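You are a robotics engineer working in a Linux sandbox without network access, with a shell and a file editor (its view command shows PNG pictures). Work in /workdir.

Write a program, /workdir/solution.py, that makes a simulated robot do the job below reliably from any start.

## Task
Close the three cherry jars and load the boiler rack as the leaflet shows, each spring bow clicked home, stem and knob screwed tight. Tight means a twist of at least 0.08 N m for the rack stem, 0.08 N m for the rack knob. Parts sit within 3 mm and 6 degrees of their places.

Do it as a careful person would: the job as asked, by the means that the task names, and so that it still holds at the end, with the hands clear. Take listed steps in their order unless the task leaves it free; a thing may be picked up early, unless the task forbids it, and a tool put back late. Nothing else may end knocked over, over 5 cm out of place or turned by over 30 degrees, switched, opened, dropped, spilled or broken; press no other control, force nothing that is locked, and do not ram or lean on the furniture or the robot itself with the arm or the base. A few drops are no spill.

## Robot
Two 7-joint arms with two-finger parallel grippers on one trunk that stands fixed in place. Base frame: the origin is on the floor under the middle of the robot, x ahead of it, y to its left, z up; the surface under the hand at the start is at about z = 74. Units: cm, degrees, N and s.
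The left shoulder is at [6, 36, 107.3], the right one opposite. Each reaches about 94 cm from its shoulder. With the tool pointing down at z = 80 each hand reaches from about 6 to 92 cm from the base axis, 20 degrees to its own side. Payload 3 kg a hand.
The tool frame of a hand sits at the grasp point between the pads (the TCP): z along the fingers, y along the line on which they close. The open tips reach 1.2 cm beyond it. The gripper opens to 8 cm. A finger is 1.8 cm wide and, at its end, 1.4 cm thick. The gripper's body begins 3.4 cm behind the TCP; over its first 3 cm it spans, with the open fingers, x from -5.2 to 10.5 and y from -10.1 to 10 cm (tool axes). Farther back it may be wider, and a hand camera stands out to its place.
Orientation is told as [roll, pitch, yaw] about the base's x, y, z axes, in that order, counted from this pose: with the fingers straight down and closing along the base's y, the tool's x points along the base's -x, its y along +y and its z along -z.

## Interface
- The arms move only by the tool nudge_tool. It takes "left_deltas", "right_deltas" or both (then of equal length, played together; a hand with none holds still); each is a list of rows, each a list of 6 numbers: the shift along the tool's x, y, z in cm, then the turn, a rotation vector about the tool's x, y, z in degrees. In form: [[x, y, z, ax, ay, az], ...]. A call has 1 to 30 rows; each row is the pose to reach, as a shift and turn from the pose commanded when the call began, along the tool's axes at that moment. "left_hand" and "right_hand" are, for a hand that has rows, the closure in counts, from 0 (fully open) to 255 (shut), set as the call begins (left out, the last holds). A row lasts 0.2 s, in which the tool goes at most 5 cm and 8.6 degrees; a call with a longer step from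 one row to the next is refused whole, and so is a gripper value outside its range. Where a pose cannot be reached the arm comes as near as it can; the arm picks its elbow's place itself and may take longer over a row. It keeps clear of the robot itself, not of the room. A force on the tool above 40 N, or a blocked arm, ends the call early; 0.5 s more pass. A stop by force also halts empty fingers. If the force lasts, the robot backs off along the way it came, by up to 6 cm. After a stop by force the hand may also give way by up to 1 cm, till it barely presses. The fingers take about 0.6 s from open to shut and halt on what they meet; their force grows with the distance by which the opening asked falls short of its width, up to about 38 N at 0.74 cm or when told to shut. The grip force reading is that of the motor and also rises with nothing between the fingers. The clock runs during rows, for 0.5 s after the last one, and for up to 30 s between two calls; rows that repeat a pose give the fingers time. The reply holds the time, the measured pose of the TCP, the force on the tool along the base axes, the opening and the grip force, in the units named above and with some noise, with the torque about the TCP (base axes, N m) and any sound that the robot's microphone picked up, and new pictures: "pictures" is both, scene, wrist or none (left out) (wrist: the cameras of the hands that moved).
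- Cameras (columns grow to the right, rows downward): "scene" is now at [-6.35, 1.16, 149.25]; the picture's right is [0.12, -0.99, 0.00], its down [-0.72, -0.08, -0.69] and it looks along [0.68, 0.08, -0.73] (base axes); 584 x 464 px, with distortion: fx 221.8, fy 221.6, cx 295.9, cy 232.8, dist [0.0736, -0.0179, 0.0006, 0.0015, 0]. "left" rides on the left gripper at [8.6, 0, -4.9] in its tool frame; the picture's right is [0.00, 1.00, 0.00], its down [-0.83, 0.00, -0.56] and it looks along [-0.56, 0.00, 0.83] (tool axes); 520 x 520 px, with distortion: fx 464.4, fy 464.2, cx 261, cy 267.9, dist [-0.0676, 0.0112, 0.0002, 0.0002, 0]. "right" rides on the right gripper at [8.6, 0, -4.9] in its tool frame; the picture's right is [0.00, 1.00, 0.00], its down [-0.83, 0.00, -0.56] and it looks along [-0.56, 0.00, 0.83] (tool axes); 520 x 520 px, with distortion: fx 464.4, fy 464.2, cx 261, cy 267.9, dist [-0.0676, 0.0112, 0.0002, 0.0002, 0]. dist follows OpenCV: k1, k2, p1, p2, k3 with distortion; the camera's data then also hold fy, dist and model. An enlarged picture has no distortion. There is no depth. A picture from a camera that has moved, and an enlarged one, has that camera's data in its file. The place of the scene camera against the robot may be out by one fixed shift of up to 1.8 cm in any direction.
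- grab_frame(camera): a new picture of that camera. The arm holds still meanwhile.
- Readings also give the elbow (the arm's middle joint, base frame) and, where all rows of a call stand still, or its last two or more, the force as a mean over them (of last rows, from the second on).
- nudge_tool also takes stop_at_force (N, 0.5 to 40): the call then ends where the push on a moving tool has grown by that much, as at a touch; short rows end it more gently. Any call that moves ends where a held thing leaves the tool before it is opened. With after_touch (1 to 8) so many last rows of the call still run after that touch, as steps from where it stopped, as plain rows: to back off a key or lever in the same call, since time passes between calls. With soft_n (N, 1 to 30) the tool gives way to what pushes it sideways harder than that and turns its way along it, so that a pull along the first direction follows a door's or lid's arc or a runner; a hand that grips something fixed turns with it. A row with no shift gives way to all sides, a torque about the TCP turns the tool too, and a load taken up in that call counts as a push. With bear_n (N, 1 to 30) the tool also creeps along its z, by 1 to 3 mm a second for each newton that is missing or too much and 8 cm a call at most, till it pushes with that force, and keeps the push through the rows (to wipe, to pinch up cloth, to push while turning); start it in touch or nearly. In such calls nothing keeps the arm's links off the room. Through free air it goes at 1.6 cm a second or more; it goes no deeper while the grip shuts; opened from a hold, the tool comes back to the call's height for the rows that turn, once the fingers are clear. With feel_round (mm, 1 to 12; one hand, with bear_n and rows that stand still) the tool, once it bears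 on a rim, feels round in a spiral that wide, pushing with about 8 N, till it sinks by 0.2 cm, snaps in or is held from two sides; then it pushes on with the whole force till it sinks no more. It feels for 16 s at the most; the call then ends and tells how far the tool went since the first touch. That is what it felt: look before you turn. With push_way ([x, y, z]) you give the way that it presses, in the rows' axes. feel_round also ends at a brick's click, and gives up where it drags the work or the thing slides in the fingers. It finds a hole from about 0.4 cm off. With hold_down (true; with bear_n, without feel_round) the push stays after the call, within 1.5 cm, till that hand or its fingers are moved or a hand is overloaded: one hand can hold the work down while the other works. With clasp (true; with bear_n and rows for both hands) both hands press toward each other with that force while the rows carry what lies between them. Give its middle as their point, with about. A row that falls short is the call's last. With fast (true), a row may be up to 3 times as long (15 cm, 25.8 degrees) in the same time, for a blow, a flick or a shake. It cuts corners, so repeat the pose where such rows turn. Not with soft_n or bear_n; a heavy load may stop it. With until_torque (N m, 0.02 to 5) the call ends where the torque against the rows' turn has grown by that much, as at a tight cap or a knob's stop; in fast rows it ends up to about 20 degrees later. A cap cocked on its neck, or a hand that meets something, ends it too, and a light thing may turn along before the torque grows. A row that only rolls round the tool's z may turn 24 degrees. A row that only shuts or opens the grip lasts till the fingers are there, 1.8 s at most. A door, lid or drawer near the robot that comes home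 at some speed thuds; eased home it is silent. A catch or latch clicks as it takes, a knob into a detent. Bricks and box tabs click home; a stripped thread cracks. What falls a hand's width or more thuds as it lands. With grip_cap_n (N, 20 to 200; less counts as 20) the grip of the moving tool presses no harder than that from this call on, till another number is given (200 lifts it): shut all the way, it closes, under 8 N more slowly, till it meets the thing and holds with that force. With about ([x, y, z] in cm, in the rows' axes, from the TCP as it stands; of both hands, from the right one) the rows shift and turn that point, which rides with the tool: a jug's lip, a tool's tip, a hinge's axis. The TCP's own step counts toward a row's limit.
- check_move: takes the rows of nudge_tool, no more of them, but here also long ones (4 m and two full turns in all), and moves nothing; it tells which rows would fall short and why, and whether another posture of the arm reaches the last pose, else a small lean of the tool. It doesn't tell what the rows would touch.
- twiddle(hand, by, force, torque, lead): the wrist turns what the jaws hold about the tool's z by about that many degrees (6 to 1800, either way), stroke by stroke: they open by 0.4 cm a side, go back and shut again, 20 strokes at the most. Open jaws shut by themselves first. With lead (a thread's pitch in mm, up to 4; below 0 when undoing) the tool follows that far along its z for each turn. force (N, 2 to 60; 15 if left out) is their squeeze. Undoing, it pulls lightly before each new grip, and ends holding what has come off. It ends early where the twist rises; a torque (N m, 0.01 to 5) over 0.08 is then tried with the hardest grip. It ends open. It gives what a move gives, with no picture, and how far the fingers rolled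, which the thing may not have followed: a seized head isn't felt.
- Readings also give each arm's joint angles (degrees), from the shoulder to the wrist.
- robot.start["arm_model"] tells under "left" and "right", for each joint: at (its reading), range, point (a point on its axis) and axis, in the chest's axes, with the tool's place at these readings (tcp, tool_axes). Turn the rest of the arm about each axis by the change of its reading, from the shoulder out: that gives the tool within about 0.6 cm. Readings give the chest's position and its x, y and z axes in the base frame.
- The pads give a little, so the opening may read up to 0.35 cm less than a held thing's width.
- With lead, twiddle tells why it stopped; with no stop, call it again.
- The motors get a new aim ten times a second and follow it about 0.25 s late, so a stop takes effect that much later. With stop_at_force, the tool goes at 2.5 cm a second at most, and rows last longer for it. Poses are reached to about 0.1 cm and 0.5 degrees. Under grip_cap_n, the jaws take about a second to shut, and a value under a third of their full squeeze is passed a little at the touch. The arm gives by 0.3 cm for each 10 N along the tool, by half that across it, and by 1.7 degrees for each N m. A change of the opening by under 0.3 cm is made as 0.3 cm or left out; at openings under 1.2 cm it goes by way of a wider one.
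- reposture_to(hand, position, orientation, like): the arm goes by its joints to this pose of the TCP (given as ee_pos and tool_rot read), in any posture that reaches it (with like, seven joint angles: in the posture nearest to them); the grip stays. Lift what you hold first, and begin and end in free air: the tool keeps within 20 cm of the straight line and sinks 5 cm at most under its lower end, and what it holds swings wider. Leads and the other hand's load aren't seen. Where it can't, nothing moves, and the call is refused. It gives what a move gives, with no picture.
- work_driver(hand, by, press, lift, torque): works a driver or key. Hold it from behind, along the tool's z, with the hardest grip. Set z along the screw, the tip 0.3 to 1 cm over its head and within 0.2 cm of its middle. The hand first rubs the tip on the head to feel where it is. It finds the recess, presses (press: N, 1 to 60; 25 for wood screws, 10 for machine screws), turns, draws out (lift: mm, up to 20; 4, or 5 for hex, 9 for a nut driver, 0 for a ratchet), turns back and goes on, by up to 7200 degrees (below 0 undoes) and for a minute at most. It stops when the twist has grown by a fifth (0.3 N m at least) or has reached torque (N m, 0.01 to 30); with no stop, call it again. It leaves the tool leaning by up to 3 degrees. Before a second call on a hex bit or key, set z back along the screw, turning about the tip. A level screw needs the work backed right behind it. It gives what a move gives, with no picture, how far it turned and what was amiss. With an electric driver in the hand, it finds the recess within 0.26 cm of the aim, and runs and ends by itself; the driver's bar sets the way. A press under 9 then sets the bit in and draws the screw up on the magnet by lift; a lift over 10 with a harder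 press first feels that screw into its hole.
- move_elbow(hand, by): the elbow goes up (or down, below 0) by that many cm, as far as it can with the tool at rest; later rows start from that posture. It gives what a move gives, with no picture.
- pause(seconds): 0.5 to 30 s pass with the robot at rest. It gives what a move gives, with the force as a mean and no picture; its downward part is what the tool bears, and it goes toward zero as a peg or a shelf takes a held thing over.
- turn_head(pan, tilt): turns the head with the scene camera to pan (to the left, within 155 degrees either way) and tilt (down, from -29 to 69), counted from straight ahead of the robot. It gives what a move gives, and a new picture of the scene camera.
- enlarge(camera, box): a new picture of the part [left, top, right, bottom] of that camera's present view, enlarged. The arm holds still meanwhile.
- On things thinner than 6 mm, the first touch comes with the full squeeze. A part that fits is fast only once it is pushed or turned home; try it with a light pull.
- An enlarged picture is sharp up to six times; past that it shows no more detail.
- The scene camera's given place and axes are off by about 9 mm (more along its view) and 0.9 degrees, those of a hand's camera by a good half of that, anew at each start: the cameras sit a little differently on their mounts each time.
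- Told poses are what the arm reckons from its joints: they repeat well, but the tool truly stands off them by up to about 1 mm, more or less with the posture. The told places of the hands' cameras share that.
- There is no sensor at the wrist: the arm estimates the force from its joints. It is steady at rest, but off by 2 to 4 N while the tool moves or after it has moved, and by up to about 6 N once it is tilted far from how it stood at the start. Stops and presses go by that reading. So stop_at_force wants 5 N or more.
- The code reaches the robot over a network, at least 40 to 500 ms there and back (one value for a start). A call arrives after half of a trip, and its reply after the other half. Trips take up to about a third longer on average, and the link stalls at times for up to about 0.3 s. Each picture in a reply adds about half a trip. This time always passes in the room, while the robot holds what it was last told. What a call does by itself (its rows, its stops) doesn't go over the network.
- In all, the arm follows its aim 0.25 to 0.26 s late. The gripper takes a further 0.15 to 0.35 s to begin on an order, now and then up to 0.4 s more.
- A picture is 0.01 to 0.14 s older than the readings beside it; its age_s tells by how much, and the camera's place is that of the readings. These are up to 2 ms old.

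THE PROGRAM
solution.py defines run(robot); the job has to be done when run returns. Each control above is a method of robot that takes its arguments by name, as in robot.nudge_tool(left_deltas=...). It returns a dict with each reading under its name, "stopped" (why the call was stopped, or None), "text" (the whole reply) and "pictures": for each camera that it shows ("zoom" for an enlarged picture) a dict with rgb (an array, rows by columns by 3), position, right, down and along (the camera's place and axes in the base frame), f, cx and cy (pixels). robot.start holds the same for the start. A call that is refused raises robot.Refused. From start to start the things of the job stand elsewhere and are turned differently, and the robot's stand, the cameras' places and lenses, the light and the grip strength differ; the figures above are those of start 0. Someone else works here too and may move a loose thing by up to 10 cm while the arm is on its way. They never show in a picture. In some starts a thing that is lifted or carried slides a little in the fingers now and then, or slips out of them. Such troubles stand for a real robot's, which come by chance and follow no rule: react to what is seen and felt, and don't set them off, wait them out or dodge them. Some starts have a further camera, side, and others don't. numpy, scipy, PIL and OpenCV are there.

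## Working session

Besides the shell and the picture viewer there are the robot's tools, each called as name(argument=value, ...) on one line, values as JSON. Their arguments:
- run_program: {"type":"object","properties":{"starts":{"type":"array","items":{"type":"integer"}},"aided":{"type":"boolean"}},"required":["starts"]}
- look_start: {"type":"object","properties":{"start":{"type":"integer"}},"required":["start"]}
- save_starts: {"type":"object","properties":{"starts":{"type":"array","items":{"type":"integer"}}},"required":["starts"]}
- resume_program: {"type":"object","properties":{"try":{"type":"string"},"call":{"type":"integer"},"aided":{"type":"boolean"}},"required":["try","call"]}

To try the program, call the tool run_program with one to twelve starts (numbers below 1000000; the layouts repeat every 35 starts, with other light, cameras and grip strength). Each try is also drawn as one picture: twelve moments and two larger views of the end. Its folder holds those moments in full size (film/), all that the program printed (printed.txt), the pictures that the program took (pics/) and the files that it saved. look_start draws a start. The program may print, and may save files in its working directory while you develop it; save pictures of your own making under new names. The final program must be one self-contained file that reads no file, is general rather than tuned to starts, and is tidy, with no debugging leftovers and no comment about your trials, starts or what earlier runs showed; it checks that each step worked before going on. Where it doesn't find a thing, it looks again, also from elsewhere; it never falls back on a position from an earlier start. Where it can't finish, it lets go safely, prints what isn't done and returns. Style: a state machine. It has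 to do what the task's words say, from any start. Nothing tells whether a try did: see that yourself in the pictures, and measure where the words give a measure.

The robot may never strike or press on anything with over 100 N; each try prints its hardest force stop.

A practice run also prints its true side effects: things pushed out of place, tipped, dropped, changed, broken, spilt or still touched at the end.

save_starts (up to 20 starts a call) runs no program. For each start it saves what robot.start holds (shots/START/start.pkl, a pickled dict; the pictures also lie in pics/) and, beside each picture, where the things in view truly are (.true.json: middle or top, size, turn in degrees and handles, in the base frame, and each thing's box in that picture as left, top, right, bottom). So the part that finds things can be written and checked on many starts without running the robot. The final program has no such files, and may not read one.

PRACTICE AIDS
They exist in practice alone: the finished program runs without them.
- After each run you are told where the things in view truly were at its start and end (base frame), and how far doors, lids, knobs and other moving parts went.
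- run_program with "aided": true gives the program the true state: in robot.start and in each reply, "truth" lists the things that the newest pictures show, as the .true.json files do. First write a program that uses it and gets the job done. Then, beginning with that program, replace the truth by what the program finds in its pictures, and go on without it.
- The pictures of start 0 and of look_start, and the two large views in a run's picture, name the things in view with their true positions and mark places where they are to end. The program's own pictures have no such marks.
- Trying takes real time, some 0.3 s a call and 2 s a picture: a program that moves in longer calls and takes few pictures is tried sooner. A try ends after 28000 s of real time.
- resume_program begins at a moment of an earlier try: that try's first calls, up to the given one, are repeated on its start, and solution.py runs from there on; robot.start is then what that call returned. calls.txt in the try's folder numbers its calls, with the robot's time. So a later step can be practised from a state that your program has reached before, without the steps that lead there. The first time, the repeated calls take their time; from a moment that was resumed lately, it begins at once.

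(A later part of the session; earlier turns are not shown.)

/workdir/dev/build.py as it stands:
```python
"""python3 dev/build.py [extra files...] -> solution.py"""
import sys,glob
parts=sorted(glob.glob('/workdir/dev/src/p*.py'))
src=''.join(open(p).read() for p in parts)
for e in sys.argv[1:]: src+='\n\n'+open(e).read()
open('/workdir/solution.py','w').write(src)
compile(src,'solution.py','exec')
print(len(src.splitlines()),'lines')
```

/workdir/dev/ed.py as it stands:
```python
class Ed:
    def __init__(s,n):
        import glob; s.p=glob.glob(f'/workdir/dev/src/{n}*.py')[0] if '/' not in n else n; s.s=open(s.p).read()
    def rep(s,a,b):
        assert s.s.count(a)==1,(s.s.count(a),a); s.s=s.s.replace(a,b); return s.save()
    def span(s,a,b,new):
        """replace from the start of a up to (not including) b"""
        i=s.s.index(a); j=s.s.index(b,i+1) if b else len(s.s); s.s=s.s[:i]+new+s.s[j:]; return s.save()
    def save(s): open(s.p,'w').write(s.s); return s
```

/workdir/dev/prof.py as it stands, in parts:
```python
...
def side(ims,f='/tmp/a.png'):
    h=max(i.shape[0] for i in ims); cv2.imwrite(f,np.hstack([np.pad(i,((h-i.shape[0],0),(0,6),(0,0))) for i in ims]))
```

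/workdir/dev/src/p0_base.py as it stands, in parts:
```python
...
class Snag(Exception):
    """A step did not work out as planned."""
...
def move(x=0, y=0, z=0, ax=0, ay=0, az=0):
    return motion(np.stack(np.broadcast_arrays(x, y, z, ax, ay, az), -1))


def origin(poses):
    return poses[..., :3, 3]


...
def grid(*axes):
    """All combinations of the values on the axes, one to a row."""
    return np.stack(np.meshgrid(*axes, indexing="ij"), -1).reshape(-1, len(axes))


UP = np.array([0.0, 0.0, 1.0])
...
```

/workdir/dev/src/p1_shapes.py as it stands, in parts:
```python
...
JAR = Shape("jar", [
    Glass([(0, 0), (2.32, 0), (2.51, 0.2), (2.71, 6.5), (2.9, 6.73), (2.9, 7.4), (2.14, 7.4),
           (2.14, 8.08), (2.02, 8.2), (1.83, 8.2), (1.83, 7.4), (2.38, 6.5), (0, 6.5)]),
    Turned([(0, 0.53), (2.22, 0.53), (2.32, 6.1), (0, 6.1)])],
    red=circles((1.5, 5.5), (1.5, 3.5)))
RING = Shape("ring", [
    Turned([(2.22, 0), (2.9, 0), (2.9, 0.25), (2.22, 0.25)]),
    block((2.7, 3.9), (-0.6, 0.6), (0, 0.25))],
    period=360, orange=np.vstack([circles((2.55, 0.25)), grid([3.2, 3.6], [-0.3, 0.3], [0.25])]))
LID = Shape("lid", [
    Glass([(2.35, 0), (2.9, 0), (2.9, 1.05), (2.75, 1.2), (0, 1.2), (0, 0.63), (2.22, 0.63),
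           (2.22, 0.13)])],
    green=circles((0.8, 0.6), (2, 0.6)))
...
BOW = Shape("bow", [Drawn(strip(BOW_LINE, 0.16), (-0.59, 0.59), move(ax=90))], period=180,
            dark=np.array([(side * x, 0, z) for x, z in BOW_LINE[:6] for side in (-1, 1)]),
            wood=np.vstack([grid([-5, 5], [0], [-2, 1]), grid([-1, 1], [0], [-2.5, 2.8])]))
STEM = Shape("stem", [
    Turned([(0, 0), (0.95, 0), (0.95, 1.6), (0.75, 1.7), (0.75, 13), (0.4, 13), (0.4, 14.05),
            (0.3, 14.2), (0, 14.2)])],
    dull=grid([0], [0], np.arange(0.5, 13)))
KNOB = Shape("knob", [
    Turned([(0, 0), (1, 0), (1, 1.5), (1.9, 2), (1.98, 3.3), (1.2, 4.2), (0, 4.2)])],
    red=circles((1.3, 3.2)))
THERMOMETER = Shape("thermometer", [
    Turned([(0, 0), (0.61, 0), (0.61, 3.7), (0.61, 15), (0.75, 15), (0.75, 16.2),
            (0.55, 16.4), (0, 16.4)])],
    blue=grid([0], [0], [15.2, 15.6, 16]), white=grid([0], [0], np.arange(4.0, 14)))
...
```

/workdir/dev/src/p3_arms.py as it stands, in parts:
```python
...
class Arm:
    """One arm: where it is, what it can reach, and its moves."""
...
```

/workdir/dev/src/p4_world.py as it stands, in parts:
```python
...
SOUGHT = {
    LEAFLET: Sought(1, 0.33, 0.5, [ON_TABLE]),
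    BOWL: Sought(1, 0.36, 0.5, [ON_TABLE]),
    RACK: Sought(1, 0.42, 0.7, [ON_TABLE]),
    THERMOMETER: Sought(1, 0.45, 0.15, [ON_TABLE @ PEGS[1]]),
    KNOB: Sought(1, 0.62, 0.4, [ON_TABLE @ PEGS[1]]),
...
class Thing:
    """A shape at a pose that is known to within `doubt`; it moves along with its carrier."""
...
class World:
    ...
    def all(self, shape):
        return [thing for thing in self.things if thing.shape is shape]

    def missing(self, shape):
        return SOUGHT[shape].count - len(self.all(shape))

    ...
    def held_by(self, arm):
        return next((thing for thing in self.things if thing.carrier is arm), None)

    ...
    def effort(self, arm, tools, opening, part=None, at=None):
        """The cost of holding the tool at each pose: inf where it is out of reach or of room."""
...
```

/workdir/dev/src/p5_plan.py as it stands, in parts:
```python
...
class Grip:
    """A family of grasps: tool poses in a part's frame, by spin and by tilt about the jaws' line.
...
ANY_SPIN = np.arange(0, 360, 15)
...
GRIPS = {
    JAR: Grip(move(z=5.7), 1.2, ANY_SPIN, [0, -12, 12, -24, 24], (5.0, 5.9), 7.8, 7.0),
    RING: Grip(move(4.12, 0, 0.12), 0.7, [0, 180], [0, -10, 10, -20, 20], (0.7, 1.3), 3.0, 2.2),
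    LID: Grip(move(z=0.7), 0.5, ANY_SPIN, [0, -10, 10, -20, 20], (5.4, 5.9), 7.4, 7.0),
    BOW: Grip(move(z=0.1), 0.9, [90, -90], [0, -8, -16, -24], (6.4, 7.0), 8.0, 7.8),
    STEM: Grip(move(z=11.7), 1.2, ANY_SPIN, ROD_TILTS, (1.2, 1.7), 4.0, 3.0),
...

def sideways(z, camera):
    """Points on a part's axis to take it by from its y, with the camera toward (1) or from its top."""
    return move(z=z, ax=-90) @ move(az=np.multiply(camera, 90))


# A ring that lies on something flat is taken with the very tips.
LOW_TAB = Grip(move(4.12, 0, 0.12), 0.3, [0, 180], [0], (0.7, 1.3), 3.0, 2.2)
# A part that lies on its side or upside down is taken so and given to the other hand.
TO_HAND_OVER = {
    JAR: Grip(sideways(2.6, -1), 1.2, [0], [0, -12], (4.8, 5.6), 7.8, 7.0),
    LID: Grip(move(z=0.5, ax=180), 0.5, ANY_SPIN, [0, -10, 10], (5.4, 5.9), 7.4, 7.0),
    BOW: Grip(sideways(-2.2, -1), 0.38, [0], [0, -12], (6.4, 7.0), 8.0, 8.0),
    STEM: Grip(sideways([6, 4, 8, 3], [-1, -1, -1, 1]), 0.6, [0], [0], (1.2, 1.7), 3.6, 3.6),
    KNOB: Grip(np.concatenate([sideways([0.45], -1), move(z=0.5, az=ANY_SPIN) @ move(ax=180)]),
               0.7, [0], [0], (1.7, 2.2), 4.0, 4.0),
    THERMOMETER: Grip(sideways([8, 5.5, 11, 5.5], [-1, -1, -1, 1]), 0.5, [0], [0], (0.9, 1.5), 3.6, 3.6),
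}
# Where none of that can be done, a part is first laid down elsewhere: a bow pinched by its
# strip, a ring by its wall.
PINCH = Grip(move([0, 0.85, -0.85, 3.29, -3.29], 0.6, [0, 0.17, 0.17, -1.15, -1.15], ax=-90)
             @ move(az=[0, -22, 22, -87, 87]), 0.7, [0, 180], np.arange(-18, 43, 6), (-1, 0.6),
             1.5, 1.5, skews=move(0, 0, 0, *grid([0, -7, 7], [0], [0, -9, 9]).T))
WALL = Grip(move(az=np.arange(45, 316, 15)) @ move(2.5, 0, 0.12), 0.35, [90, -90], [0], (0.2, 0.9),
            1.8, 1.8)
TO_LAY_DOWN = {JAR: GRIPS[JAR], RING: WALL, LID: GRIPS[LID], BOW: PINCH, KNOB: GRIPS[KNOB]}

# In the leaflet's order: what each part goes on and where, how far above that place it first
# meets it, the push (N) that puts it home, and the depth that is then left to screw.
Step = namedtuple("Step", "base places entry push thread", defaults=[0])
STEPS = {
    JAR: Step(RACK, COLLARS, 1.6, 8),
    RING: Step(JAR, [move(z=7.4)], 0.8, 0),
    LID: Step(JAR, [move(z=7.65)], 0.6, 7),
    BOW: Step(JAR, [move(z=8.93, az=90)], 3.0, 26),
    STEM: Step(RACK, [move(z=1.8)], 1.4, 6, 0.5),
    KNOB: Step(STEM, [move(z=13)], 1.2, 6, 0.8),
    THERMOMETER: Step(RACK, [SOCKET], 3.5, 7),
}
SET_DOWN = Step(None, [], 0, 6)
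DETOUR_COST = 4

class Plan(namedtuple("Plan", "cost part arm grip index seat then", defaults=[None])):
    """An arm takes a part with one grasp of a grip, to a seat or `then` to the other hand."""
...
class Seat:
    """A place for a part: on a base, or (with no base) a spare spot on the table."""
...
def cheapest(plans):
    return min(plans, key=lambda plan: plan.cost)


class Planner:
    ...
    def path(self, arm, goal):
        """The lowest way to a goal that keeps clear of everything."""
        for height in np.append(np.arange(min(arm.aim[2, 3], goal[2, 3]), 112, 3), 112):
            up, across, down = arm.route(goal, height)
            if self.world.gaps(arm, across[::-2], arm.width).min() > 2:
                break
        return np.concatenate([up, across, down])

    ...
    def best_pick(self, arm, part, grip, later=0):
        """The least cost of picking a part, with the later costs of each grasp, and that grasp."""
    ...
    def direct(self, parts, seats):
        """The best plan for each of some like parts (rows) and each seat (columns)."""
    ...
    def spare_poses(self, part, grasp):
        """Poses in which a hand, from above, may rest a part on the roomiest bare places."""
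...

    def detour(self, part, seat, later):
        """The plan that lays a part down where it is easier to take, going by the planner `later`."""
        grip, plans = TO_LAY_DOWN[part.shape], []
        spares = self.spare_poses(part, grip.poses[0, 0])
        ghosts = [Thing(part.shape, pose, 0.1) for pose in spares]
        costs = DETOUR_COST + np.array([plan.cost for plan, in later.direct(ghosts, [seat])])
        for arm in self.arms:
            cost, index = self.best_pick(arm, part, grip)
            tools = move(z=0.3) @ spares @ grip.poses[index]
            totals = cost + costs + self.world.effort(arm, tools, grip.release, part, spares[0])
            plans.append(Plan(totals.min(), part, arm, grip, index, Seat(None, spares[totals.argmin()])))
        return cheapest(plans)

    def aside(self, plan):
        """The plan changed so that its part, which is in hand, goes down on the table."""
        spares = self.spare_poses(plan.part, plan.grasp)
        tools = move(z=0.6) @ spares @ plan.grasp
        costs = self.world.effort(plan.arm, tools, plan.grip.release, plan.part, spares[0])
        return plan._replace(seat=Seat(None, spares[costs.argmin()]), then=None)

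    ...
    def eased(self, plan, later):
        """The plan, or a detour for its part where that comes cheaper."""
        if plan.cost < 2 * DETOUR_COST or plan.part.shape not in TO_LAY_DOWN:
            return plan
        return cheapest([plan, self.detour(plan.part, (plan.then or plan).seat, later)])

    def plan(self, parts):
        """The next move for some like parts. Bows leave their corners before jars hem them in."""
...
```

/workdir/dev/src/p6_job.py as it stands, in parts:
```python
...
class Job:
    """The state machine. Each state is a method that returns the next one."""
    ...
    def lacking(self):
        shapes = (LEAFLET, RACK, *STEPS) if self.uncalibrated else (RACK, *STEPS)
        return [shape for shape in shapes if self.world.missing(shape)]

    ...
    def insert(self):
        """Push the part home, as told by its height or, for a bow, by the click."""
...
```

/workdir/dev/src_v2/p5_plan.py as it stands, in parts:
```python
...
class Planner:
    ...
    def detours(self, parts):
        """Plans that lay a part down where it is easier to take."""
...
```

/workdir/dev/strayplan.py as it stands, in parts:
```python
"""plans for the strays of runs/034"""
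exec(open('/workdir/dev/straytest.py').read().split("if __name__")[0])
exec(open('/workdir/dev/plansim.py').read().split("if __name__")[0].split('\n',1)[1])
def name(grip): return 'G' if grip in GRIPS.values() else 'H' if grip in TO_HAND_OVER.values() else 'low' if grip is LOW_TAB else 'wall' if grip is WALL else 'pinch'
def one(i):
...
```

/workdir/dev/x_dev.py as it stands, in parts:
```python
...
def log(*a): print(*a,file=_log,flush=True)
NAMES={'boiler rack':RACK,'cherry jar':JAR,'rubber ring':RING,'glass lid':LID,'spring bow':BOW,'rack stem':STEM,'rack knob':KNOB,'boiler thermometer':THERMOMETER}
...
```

View /tmp/a.png

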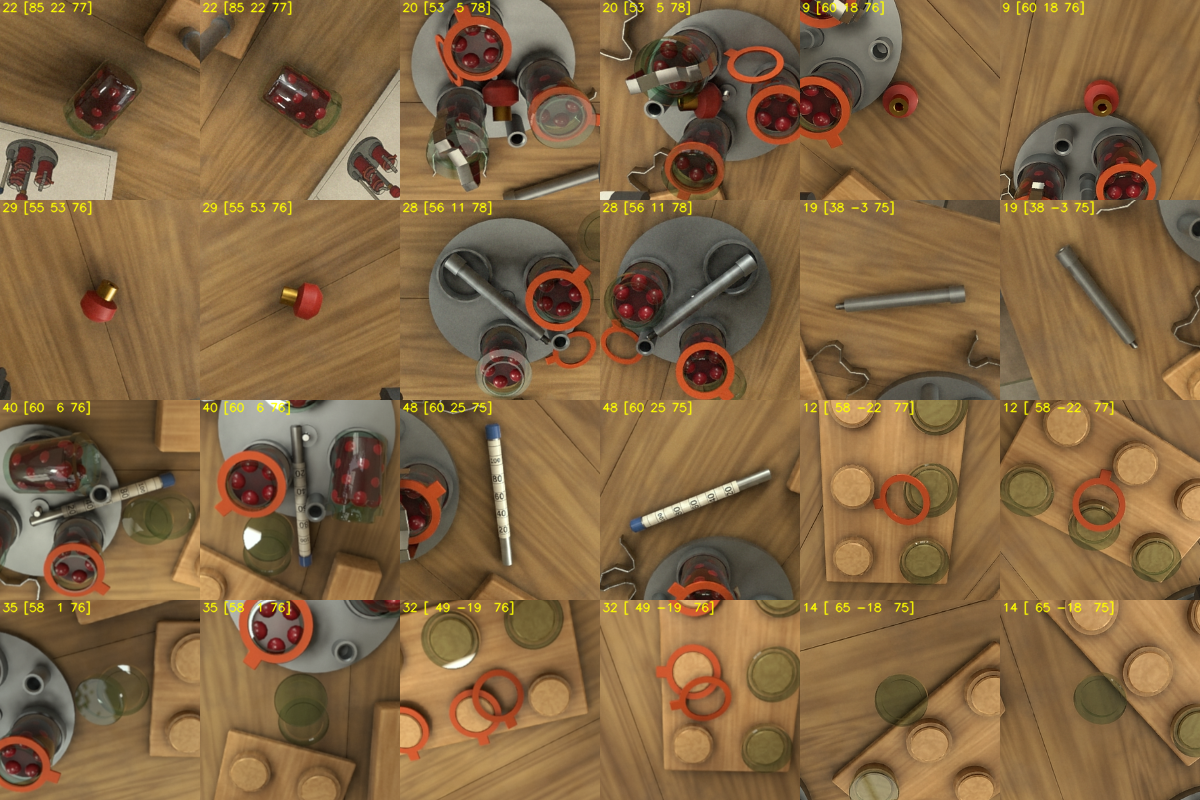

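```bash
cd /workdir; cat > /tmp/e4.py <<'EOF'
import sys; sys.path.insert(0,'/workdir/dev')
from ed import Ed
Ed('p5').span('''


def sideways''','''# In the leaflet's order''','''


def sideways(z, camera):
    """Points on a part's axis to take it by from its y; the camera points up (1) or down the axis."""
    return move(z=z, ax=-90) @ move(az=np.multiply(camera, 90))


def lying(z, depth, widths, opening):
    """All sorts of grasps of a round part that lies on its side."""
    return Grip(sideways(z, 1), depth, [0, 180], [0, -30, 30], widths, opening, opening,
                skews=move(az=[0, -20, 20, -40, 40]))


# A ring that lies on something flat is taken with the very tips.
LOW_TAB = Grip(move(4.12, 0, 0.12), 0.3, [0, 180], [0], (0.7, 1.3), 3.0, 2.2)
# A part that lies on its side or upside down is taken so and given to the other hand.
TO_HAND_OVER = {
    JAR: Grip(sideways(2.6, -1), 1.2, [0], [0, -12], (4.8, 5.6), 7.8, 7.0),
    LID: Grip(move(z=0.5, ax=180), 0.5, ANY_SPIN, [0, -10, 10, -20, 20], (5.4, 5.9), 7.4, 7.4),
    BOW: Grip(sideways(-2.2, -1), 0.38, [0], [0, -12], (6.4, 7.0), 8.0, 8.0),
    STEM: Grip(sideways([6, 4, 8, 3], [-1, -1, -1, 1]), 0.6, [0], [0], (1.2, 1.7), 3.6, 3.6),
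    KNOB: Grip(np.concatenate([sideways([0.45], -1), move(z=0.5, az=ANY_SPIN) @ move(ax=180)]),
               0.7, [0], [0], (1.7, 2.2), 4.0, 4.0),
    THERMOMETER: Grip(sideways([8, 5.5, 11, 5.5], [-1, -1, -1, 1]), 0.5, [0], [0], (0.9, 1.5),
                      3.6, 3.6),
}
# Where none of that can be done, a part is first laid down elsewhere: a bow pinched by its
# strip, a ring by its wall.
PINCH = Grip(move([0, 0.85, -0.85, 3.29, -3.29], 0.6, [0, 0.17, 0.17, -1.15, -1.15], ax=-90)
             @ move(az=[0, -22, 22, -87, 87]), 0.7, [0, 180], np.arange(-18, 43, 6), (-1, 0.6),
             1.5, 1.5, skews=move(0, 0, 0, *grid([0, -7, 7], [0], [0, -9, 9]).T))
WALL = Grip(move(az=np.arange(45, 316, 15)) @ move(2.5, 0, 0.12), 0.35, [90, -90], [0], (0.2, 0.9),
            1.8, 1.8)
TO_LAY_DOWN = {
    JAR: [GRIPS[JAR], lying([3.5, 1.5, 5.5], 1.2, (4.8, 5.6), 8.0)],
    RING: [WALL],
    LID: [GRIPS[LID], TO_HAND_OVER[LID]],
    BOW: [PINCH],
    STEM: [lying([7, 5, 9, 3, 11, 12.5], 0.6, (1.2, 1.7), 4.2)],
    KNOB: [GRIPS[KNOB], lying([2.65], 1.2, (3.5, 4.1), 7.0)],
    THERMOMETER: [lying([8, 5, 11, 2.5, 13.5, 1, 15.5], 0.5, (0.9, 1.6), 4.2)],
}

''').span('''    def detour(self''','''    def aside(self''','''    def detours(self, part, seat, later):
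        """Plans that lay a part down where it is easier to take, going by the planner `later`."""
        for grip in TO_LAY_DOWN[part.shape]:
            picks = [self.best_pick(arm, part, grip) for arm in self.arms]
            if np.isinf(min(picks)[0]):
                continue
            spares = self.spare_poses(part, grip.poses[0, 0])
            ghosts = [Thing(part.shape, pose, 0.1) for pose in spares]
            costs = DETOUR_COST + np.array([plan.cost for plan, in later.direct(ghosts, [seat])])
            for arm, (cost, index) in zip(self.arms, picks):
                tools = move(z=0.3) @ spares @ grip.poses[index]
                totals = cost + costs + self.world.effort(arm, tools, grip.release, part, spares[0])
                yield Plan(totals.min(), part, arm, grip, index, Seat(None, spares[totals.argmin()]))

''').rep('''        if plan.cost < 2 * DETOUR_COST or plan.part.shape not in TO_LAY_DOWN:
            return plan
        return cheapest([plan, self.detour(plan.part, (plan.then or plan).seat, later)])''','''        if plan.cost < 2 * DETOUR_COST:
            return plan
        return cheapest([plan, *self.detours(plan.part, (plan.then or plan).seat, later)])''')
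Ed('/workdir/dev/strayplan.py').rep("'wall' if grip is WALL else 'pinch'","'wall' if grip is WALL else 'pinch' if grip is PINCH else 'lying'")
EOF
python3 /tmp/e4.py; export OMP_NUM_THREADS=1; (python3 dev/strayplan.py x 22 20 9 29 28 19 > /tmp/o1 2>&1 & python3 dev/strayplan.py x 40 48 12 35 32 14 > /tmp/o2 2>&1; wait); cat /tmp/o1 /tmp/o2 | grep -v Warn | cut -c1-150 | paste -sd';'
```

```text
22 jar z2.3 up0.1 Hrinf;20 knob z4.9 up-0.6 Hrinf;9 knob z4.2 up-1.0 Hrinf;29 knob z1.7 up0.1 lyingl11 Hl4 meet0.0;28 stem z2.8 up0.2 lyingl13 Hr1 meet0.0;19 stem z1.1 up-0.0 lyingl6 Hl1 meet0.1;40 therm z1.8 up-0.0 lyingr24 Hr0 meet0.0;48 therm z0.6 up0.0 lyingl7 Hl1 meet0.0;12 ring z3.1 up0.9 Glinf;35 lid z1.8 up-1.0 Hr18 meetinf;32 ring z2.2 up0.9 Gl22;14 lid z0.7 up1.0 Gr14
```

```bash
cd /workdir; cat > dev/x_drop2.py <<'EOF'
# ---- practice of the recovery (dev only): opens the hand in mid-carry, then lets the job recover ----
ODDS={JAR:.3,RING:.3,LID:.4,BOW:.3,STEM:.7,KNOB:.7,THERMOMETER:.7}
RNG=None; TRIED=set(); PENDING=[None]
_grasp=Job.grasp
def grasp(self):
    global RNG
    if RNG is None: RNG=np.random.default_rng(int(abs(self.robot.start['left_ee_pos'][0]*1000+self.robot.start['right_ee_pos'][1]*77)))
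    sh=self.plan.part.shape; key=(sh,sum(p.done for p in self.world.all(sh))); PENDING[0]=None
    if key not in TRIED and (self.plan.then or self.plan.seat.base):
        TRIED.add(key)
        if RNG.random()<ODDS[sh]: PENDING[0]='hand_over' if self.plan.then and RNG.random()<.5 else 'carry'
    return _grasp(self)
grasp.__name__='grasp'; Job.grasp=grasp
_follow=Arm.follow
def follow(self,path,**k):
    if PENDING[0] and JOB.now==PENDING[0] and JOB.world.held_by(self) and len(path)>8 and not k:
        PENDING[0]=None; u=RNG.uniform(0,1.1); i=int(min(u,1)*(len(path)-1)); _follow(self,path[:i+1]); part=JOB.world.held_by(self)
        log('   DROP',part.shape.name,'u=%.2f'%u,'from',origin(part.pose))
        _follow(self,path[i:i+12],**{self.name+'_hand':int(np.clip(255*(1-(self.width+1.2)/8),0,255))}); self.emptied=True
        raise Snag('dropped on purpose')
    return _follow(self,path,**k)
Arm.follow=follow
_let_go=Job.let_go
def let_go(self):
    _let_go(self)
    left=[s for s in STEPS if self.world.missing(s) or any(not p.done for p in self.world.all(s))]
    if not left or self.uncalibrated: return None
    sh=(self.lacking() or left)[0]; log('   GAVE UP',sh.name,[(t['centre'],t['tilt']) for t in self.robot.grab_frame(camera='scene').get('truth',[]) if NAMES.get(t['name']) is sh])
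    if self.world.missing(sh): SOUGHT[sh]=SOUGHT[sh]._replace(count=SOUGHT[sh].count-1)
    else:
        p=self.plan.part if self.plan.part in self.world.all(sh) and not self.plan.part.done else next(p for p in self.world.all(sh) if not p.done); p.done=True
    for s in {JAR:(RING,LID,BOW),LID:(BOW,),STEM:(KNOB,)}.get(sh,()): [p for p in self.world.all(s) if not p.done][-1].done=True
    self.setbacks=self.plans=0; self.plan=None
    return self.choose
let_go.__name__='let_go'; Job.let_go=let_go
EOF
python3 dev/build.py dev/x_dev.py dev/x_drop2.py; cp -r dev/src dev/src_v4
```

```text
2189 lines
```

run_program(starts=[140,143,146,149,152,155], aided=true)

```text
start 140: the program ran to its end; ended at 2362 s after 777 calls; force stops 0; side effects: none; picture: runs/035_start140/film.png
truly, at the start (base frame, cm): boiler rack middle [57.9, 3.8, 76.3], turned 179.0 degrees; cherry jar middle [42.1, 38.7, 78.1], turned -177.0 degrees; rubber ring middle [47.9, -14.9, 76.5], turned 175.0 degrees; glass lid middle [56.8, -15.6, 77.0], turned -95.0 degrees; cherry jar middle [41.5, 15.7, 78.1], turned -62.0 degrees; rubber ring middle [47.2, -23.4, 76.5], turned 175.0 degrees; glass lid middle [56.1, -24.1, 77.0], turned -95.0 degrees; cherry jar middle [53.3, 35.5, 78.1], turned -82.0 degrees; rubber ring middle [46.5, -31.8, 76.5], turned 175.0 degrees; glass lid middle [55.4, -32.6, 77.0], turned -95.0 degrees; boiler thermometer middle [72.3, 37.6, 84.2], turned -119.0 degrees; spring bow middle [71.2, -37.5, 74.6], turned 117.0 degrees; spring bow middle [74.9, -2.0, 74.6], turned -107.0 degrees; spring bow middle [77.6, -26.1, 74.6], turned 42.0 degrees; rack stem middle [65.6, 25.3, 83.1], turned -119.0 degrees; rack knob middle [69.0, 31.4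, 78.1], turned -119.0 degrees
truly, at the end (base frame, cm): boiler rack middle [58.0, 3.7, 76.3], turned 179.0 degrees; cherry jar middle [53.0, 6.5, 79.3], turned 144.0 degrees; rubber ring middle [63.4, 6.8, 82.7], turned 29.0 degrees; glass lid middle [54.6, 1.9, 78.0], turned -11.0 degrees; cherry jar middle [57.9, -2.0, 79.3], turned 62.0 degrees; rubber ring middle [57.9, -2.6, 82.7], turned -92.0 degrees; glass lid middle [63.0, 6.5, 83.4], turned -127.0 degrees; cherry jar middle [63.0, 6.5, 79.3], turned -31.0 degrees; rubber ring middle [52.5, 6.7, 82.7], turned 150.0 degrees; glass lid middle [35.9, 4.0, 74.6], turned -83.0 degrees; boiler thermometer middle [72.3, 37.6, 84.2], turned -119.0 degrees; spring bow middle [71.2, -37.5, 74.6], turned 117.0 degrees; spring bow middle [36.4, -15.8, 74.6], turned -45.0 degrees; spring bow middle [77.6, -26.1, 74.6], turned 42.0 degrees; rack stem middle [65.6, 25.3, 83.1], turned -119.0 degrees; rack knob middle [69.0, 31.4, 78.1], turned -119.0 degrees
carry: dropped on purpose
carry: dropped on purpose
No hand can get a lid to its place.
carry: dropped on purpose
No hand can get a lid to its place.
insert: the lid didn't go home
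insert: the lid didn't go home
No hand can get a lid to its place.
insert: the lid didn't go home
insert: the lid didn't go home
No hand can get a lid to its place.
CRASH 2186, in let_go
    for s in {JAR:(RING,LID,BOW),LID:(BOW,),STEM:(KNOB,)}.get(sh,()): [p for p in self.world.all(s) if not p.done][-1].done=True
                                                                      ~~~~~~~~~~~~~~~~~~~~~~~~~~~~~~~~~~~~~~~~~~~~^^^^
IndexError: list index out of range

start 143: the program ran to its end; ended at 1971 s after 591 calls; force stops 0; side effects: none; picture: runs/035_start143/film.png
truly, at the start (base frame, cm): boiler rack middle [56.4, 13.5, 76.3], turned -99.0 degrees; cherry jar middle [31.4, 19.0, 78.1], turned -170.0 degrees; rubber ring middle [45.3, -2.9, 76.5], turned 178.0 degrees; glass lid middle [54.2, -3.1, 77.0], turned -92.0 degrees; cherry jar middle [46.0, 37.2, 78.1], turned -82.0 degrees; rubber ring middle [45.1, -11.4, 76.5], turned 178.0 degrees; glass lid middle [54.0, -11.6, 77.0], turned -92.0 degrees; cherry jar middle [45.1, 52.5, 78.1], turned -90.0 degrees; rubber ring middle [44.8, -19.9, 76.5], turned 178.0 degrees; glass lid middle [53.7, -20.1, 77.0], turned -92.0 degrees; boiler thermometer middle [54.8, 43.4, 84.2], turned -77.0 degrees; spring bow middle [72.0, 16.6, 74.6], turned 115.0 degrees; spring bow middle [65.2, -26.0, 74.6], turned 59.0 degrees; spring bow middle [77.7, -13.0, 74.6], turned 141.0 degrees; rack stem middle [58.0, 29.8, 83.1], turned -77.0 degrees; rack knob middle [56.4, 36.6, 78.1], turned -77.0 degrees
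truly, at the end (base frame, cm): boiler rack middle [56.4, 13.5, 76.3], turned -99.0 degrees; cherry jar middle [53.0, 9.2, 79.3], turned 68.0 degrees; rubber ring middle [54.3, 19.1, 82.7], turned 111.0 degrees; cherry jar middle [54.4, 18.7, 79.3], turned -46.0 degrees; rubber ring middle [44.9, -11.6, 76.5], turned 178.0 degrees; cherry jar middle [58.3, 2.4, 76.9], turned 84.0 degrees; rubber ring middle [52.8, 8.7, 82.7], turned -129.0 degrees; boiler thermometer middle [54.8, 43.4, 84.2], turned -77.0 degrees; spring bow middle [36.5, 8.0, 74.6], turned -90.0 degrees; rack stem middle [58.0, 29.8, 83.1], turned -77.0 degrees; rack knob middle [56.4, 36.6, 78.1], turned -77.0 degrees; stem holder middle [56.4, 36.6, 76.2], turned -77.0 degrees; bow holder middle [68.5, -7.0, 75.8], turned -90.0 degrees; leaflet middle [89.0, 14.0, 87.3], turned -94.0 degrees; lid holder middle [49.7, -11.7, 75.4], turned -92.0 degrees
carry: dropped on purpose
grasp: the fingers missed the jar
grasp: the fingers missed the jar
grasp: the fingers missed the jar
grasp: the fingers missed the jar
grasp: the fingers missed the jar
grasp: the fingers missed the jar
grasp: the fingers ran into something short of the jar
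grasp: the fingers ran into something short of the jar
grasp: the fingers ran into something short of the jar
grasp: the fingers ran into something short of the jar
CRASH ns = self.share_out(parts)
  File "solution.py", line 1525, in share_out
    return [table[row][column] for row, column in zip(*linear_sum_assignment(costs))]
                                                       ~~~~~~~~~~~~~~~~~~~~~^^^^^^^
ValueError: expected a matrix (2-D array), got a 1 array

start 146: the program ran to its end; ended at 3324 s after 1209 calls; force stops 0; side effects: none; picture: runs/035_start146/film.png
truly, at the start (base frame, cm): boiler rack middle [53.3, 22.2, 76.3], turned -62.0 degrees; cherry jar middle [74.5, 8.4, 78.1], turned -170.0 degrees; rubber ring middle [58.8, -3.5, 76.5], turned 180.0 degrees; glass lid middle [67.7, -3.5, 77.0], turned -90.0 degrees; cherry jar middle [63.3, 43.3, 78.1], turned -137.0 degrees; rubber ring middle [58.8, -12.0, 76.5], turned 180.0 degrees; glass lid middle [67.7, -12.0, 77.0], turned -90.0 degrees; cherry jar middle [73.7, 18.6, 78.1], turned 108.0 degrees; rubber ring middle [58.8, -20.5, 76.5], turned 180.0 degrees; glass lid middle [67.7, -20.5, 77.0], turned -90.0 degrees; boiler thermometer middle [76.5, 50.0, 84.2], turned -91.0 degrees; spring bow middle [81.7, -22.0, 74.6], turned 119.0 degrees; spring bow middle [50.1, 2.4, 74.6], turned 74.0 degrees; spring bow middle [65.8, -28.5, 74.6], turned -147.0 degrees; rack stem middle [76.3, 36.0, 83.1], turned -91.0 degrees; rack knob middle [76.4, 43.0, 78.1], turned -91.0 degrees
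truly, at the end (base frame, cm): boiler rack middle [53.3, 22.2, 76.3], turned -62.0 degrees; cherry jar middle [58.4, 24.7, 79.3], turned 135.0 degrees; rubber ring middle [48.3, 25.5, 82.7], turned 148.0 degrees; glass lid middle [53.2, 22.0, 77.8], turned -107.0 degrees; cherry jar middle [48.7, 25.2, 79.3], turned 115.0 degrees; rubber ring middle [53.2, 16.0, 82.7], turned -92.0 degrees; glass lid middle [53.1, 16.4, 83.4], turned 42.0 degrees; cherry jar middle [53.1, 16.5, 79.3], turned 136.0 degrees; rubber ring middle [58.8, 24.9, 82.7], turned 27.0 degrees; glass lid middle [64.9, -8.4, 76.6], turned -131.0 degrees; boiler thermometer middle [59.5, 18.4, 83.4], turned -10.0 degrees; spring bow middle [48.7, 25.2, 83.3], turned -122.0 degrees; spring bow middle [53.1, 16.5, 83.3], turned 178.0 degrees; spring bow middle [58.4, 24.7, 83.3], turned -62.0 degrees; rack stem middle [36.1, 0.1, 81.1], turned 1.0 degrees; rack knob middle [76.4, 43.0, 78.1], turned -91.0 degrees
carry: dropped on purpose
carry: dropped on purpose
carry: dropped on purpose
locate: the lid isn't where it was
locate: the lid isn't where it was
locate: the lid isn't where it was
locate: the lid isn't where it was
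locate: the lid isn't where it was
locate: the lid isn't where it was
locate: the lid isn't where it was
locate: the lid isn't where it was
locate: the lid isn't where it was
locate: the lid isn't where it was
locate: the lid isn't where it was
locate: the lid isn't where it was
locate: the lid isn't where it was
locate: the lid isn't where it was
locate: the lid isn't where it was
locate: the lid isn't where it was
locate: the lid isn't where it was
locate: the lid isn't where it was
locate: the lid isn't where it was
hand_over: dropped on purpose
carry: dropped on purpose
insert: the stem didn't go home
insert: the stem didn't go home
No hand can get a stem to its place.
carry: dropped on purpose
The jars are closed and the rack is loaded.

start 149: the program ran to its end; ended at 2447 s after 786 calls; force stops 0; side effects: none; picture: runs/035_start149/film.png
truly, at the start (base frame, cm): boiler rack middle [60.7, 6.4, 76.3], turned 78.0 degrees; cherry jar middle [57.8, 25.1, 78.1], turned 174.0 degrees; rubber ring middle [64.2, -14.1, 76.5], turned -176.0 degrees; glass lid middle [73.1, -13.4, 77.0], turned -86.0 degrees; cherry jar middle [53.3, 35.5, 78.1], turned -120.0 degrees; rubber ring middle [64.8, -22.6, 76.5], turned -176.0 degrees; glass lid middle [73.7, -21.9, 77.0], turned -86.0 degrees; cherry jar middle [68.8, 37.7, 78.1], turned -131.0 degrees; rubber ring middle [65.4, -31.0, 76.5], turned -176.0 degrees; glass lid middle [74.3, -30.4, 77.0], turned -86.0 degrees; boiler thermometer middle [87.9, 35.6, 84.2], turned -108.0 degrees; spring bow middle [54.0, -16.7, 74.6], turned 86.0 degrees; spring bow middle [79.2, -3.0, 74.6], turned -168.0 degrees; spring bow middle [78.6, 10.1, 74.6], turned 57.0 degrees; rack stem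 middle [83.5, 22.2, 83.1], turned -108.0 degrees; rack knob middle [85.7, 28.9, 78.1], turned -108.0 degrees
truly, at the end (base frame, cm): boiler rack middle [60.6, 6.4, 76.3], turned 78.0 degrees; cherry jar middle [62.3, 1.1, 79.3], turned 139.0 degrees; rubber ring middle [62.5, 0.6, 82.7], turned -72.0 degrees; glass lid middle [55.0, 7.7, 83.4], turned -143.0 degrees; cherry jar middle [55.0, 7.7, 79.3], turned -126.0 degrees; rubber ring middle [64.7, 10.8, 82.7], turned 48.0 degrees; glass lid middle [64.5, 10.4, 83.4], turned -39.0 degrees; cherry jar middle [64.4, 10.4, 79.3], turned -166.0 degrees; rubber ring middle [54.5, 7.8, 82.7], turned 165.0 degrees; glass lid middle [62.3, 1.2, 83.4], turned -42.0 degrees; boiler thermometer middle [58.4, 13.4, 83.4], turned 130.0 degrees; spring bow middle [62.3, 1.1, 83.3], turned -162.0 degrees; spring bow middle [64.4, 10.4, 83.3], turned 138.0 degrees; spring bow middle [55.0, 7.7, 83.3], turned -102.0 degrees; rack stem middle [60.6, 6.4, 82.9], turned -146.0 degrees; rack knob middle [60.6, 6.4, 90.9], turned -111.0 degrees
carry: dropped on purpose
carry: dropped on purpose
carry: dropped on purpose
carry: dropped on purpose
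The jars are closed and the rack is loaded.

start 152: the program ran to its end; ended at 2274 s after 780 calls; force stops 1, the hardest at 40 N; side effects: none; picture: runs/035_start152/film.png
truly, at the start (base frame, cm): boiler rack middle [69.6, 0.0, 76.3], turned 1.0 degrees; cherry jar middle [46.0, 7.6, 78.1], turned 128.0 degrees; rubber ring middle [59.4, -22.3, 76.5], turned 180.0 degrees; glass lid middle [68.3, -22.3, 77.0], turned -90.0 degrees; cherry jar middle [82.4, 24.4, 78.1], turned 1.0 degrees; rubber ring middle [59.3, -30.8, 76.5], turned 180.0 degrees; glass lid middle [68.2, -30.8, 77.0], turned -90.0 degrees; cherry jar middle [57.0, 22.5, 78.1], turned -18.0 degrees; rubber ring middle [59.3, -39.3, 76.5], turned 180.0 degrees; glass lid middle [68.2, -39.3, 77.0], turned -90.0 degrees; boiler thermometer middle [71.0, 35.6, 84.2], turned -83.0 degrees; spring bow middle [78.2, -14.8, 76.7], turned -6.0 degrees; spring bow middle [36.7, -24.0, 74.6], turned -114.0 degrees; spring bow middle [88.3, -18.5, 74.6], turned 98.0 degrees; rack stem middle [72.8, 21.7, 83.1], turned -83.0 degrees; rack knob middle [71.9, 28.7, 78.1], turned -83.0 degrees
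truly, at the end (base frame, cm): boiler rack middle [69.6, 0.0, 76.3], turned 1.0 degrees; cherry jar middle [64.9, -2.8, 79.3], turned -21.0 degrees; rubber ring middle [64.4, -3.1, 82.7], turned -148.0 degrees; glass lid middle [64.9, -2.9, 83.4], turned 47.0 degrees; cherry jar middle [69.6, 5.7, 79.3], turned 65.0 degrees; rubber ring middle [75.0, -3.0, 82.7], turned -29.0 degrees; glass lid middle [74.6, -2.9, 83.4], turned 174.0 degrees; cherry jar middle [74.6, -2.8, 79.3], turned 40.0 degrees; rubber ring middle [69.6, 6.2, 82.7], turned 91.0 degrees; glass lid middle [69.6, 5.7, 83.4], turned 16.0 degrees; boiler thermometer middle [75.9, 3.8, 83.4], turned 168.0 degrees; spring bow middle [69.6, 5.7, 83.3], turned 1.0 degrees; spring bow middle [74.6, -2.8, 83.3], turned 61.0 degrees; spring bow middle [64.9, -2.8, 83.3], turned 121.0 degrees; rack stem middle [69.6, 0.0, 82.9], turned 83.0 degrees; rack knob middle [69.6, 0.0, 90.9], turned -97.0 degrees
carry: dropped on purpose
carry: dropped on purpose
carry: dropped on purpose
carry: dropped on purpose
grasp: stopped in row 1 (right hand): the force on the tool passed its limit at 40 N (the readings are from after the stop); the commanded pose is now the measured one
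carry: dropped on purpose
carry: dropped on purpose
The jars are closed and the rack is loaded.

start 155: the program ran to its end; ended at 4470 s after 1347 calls; force stops 0; side effects: none; picture: runs/035_start155/film.png
truly, at the start (base frame, cm): boiler rack middle [60.1, 5.5, 76.3], turned 11.0 degrees; cherry jar middle [75.6, 30.1, 78.1], turned 113.0 degrees; rubber ring middle [51.7, -11.8, 76.5], turned 179.0 degrees; glass lid middle [60.6, -12.0, 77.0], turned -91.0 degrees; cherry jar middle [77.5, 20.5, 78.1], turned -13.0 degrees; rubber ring middle [51.6, -20.3, 76.5], turned 179.0 degrees; glass lid middle [60.5, -20.5, 77.0], turned -91.0 degrees; cherry jar middle [68.2, 48.8, 78.1], turned 89.0 degrees; rubber ring middle [51.4, -28.8, 76.5], turned 179.0 degrees; glass lid middle [60.3, -29.0, 77.0], turned -91.0 degrees; boiler thermometer middle [63.3, 36.5, 84.2], turned -80.0 degrees; spring bow middle [42.0, -29.7, 74.6], turned 153.0 degrees; spring bow middle [82.8, -29.9, 74.6], turned 159.0 degrees; spring bow middle [77.6, 1.3, 74.6], turned 34.0 degrees; rack stem middle [65.7, 22.8, 83.1], turned -80.0 degrees; rack knob middle [64.5, 29.7, 78.1], turned -80.0 degrees
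truly, at the end (base frame, cm): boiler rack middle [60.0, 5.5, 76.3], turned 11.0 degrees; cherry jar middle [55.9, 1.8, 79.3], turned -79.0 degrees; rubber ring middle [55.5, 1.4, 82.7], turned -140.0 degrees; glass lid middle [59.1, 10.8, 83.4], turned -73.0 degrees; cherry jar middle [65.4, 3.5, 79.3], turned -127.0 degrees; rubber ring middle [60.9, -5.8, 75.3], turned -88.0 degrees; glass lid middle [65.4, 3.5, 83.4], turned -80.0 degrees; cherry jar middle [59.0, 10.9, 79.3], turned -147.0 degrees; rubber ring middle [65.8, 3.3, 82.7], turned -20.0 degrees; glass lid middle [55.9, 1.7, 83.4], turned 85.0 degrees; boiler thermometer middle [65.6, 10.2, 83.4], turned 167.0 degrees; spring bow middle [62.4, -0.8, 77.3], turned -46.0 degrees; spring bow middle [48.0, 23.5, 74.6], turned 180.0 degrees; spring bow middle [55.9, 1.8, 83.3], turned 130.0 degrees; rack stem middle [60.0, 5.5, 82.9], turned -33.0 degrees; rack knob middle [60.0, 5.5, 90.9], turned -148.0 degrees
carry: dropped on purpose
carry: dropped on purpose
No hand can get a ring to its place.
carry: dropped on purpose
grasp: the fingers ran into something short of the ring
No hand can get a ring to its place.
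locate: the lid isn't where it was
grasp: the fingers ran into something short of the ring
No hand can get a ring to its place.
No hand can get a lid to its place.
carry: dropped on purpose
No hand can get a bow to its place.
carry: dropped on purpose
carry: dropped on purpose
The jars are closed and the rack is loaded.
```

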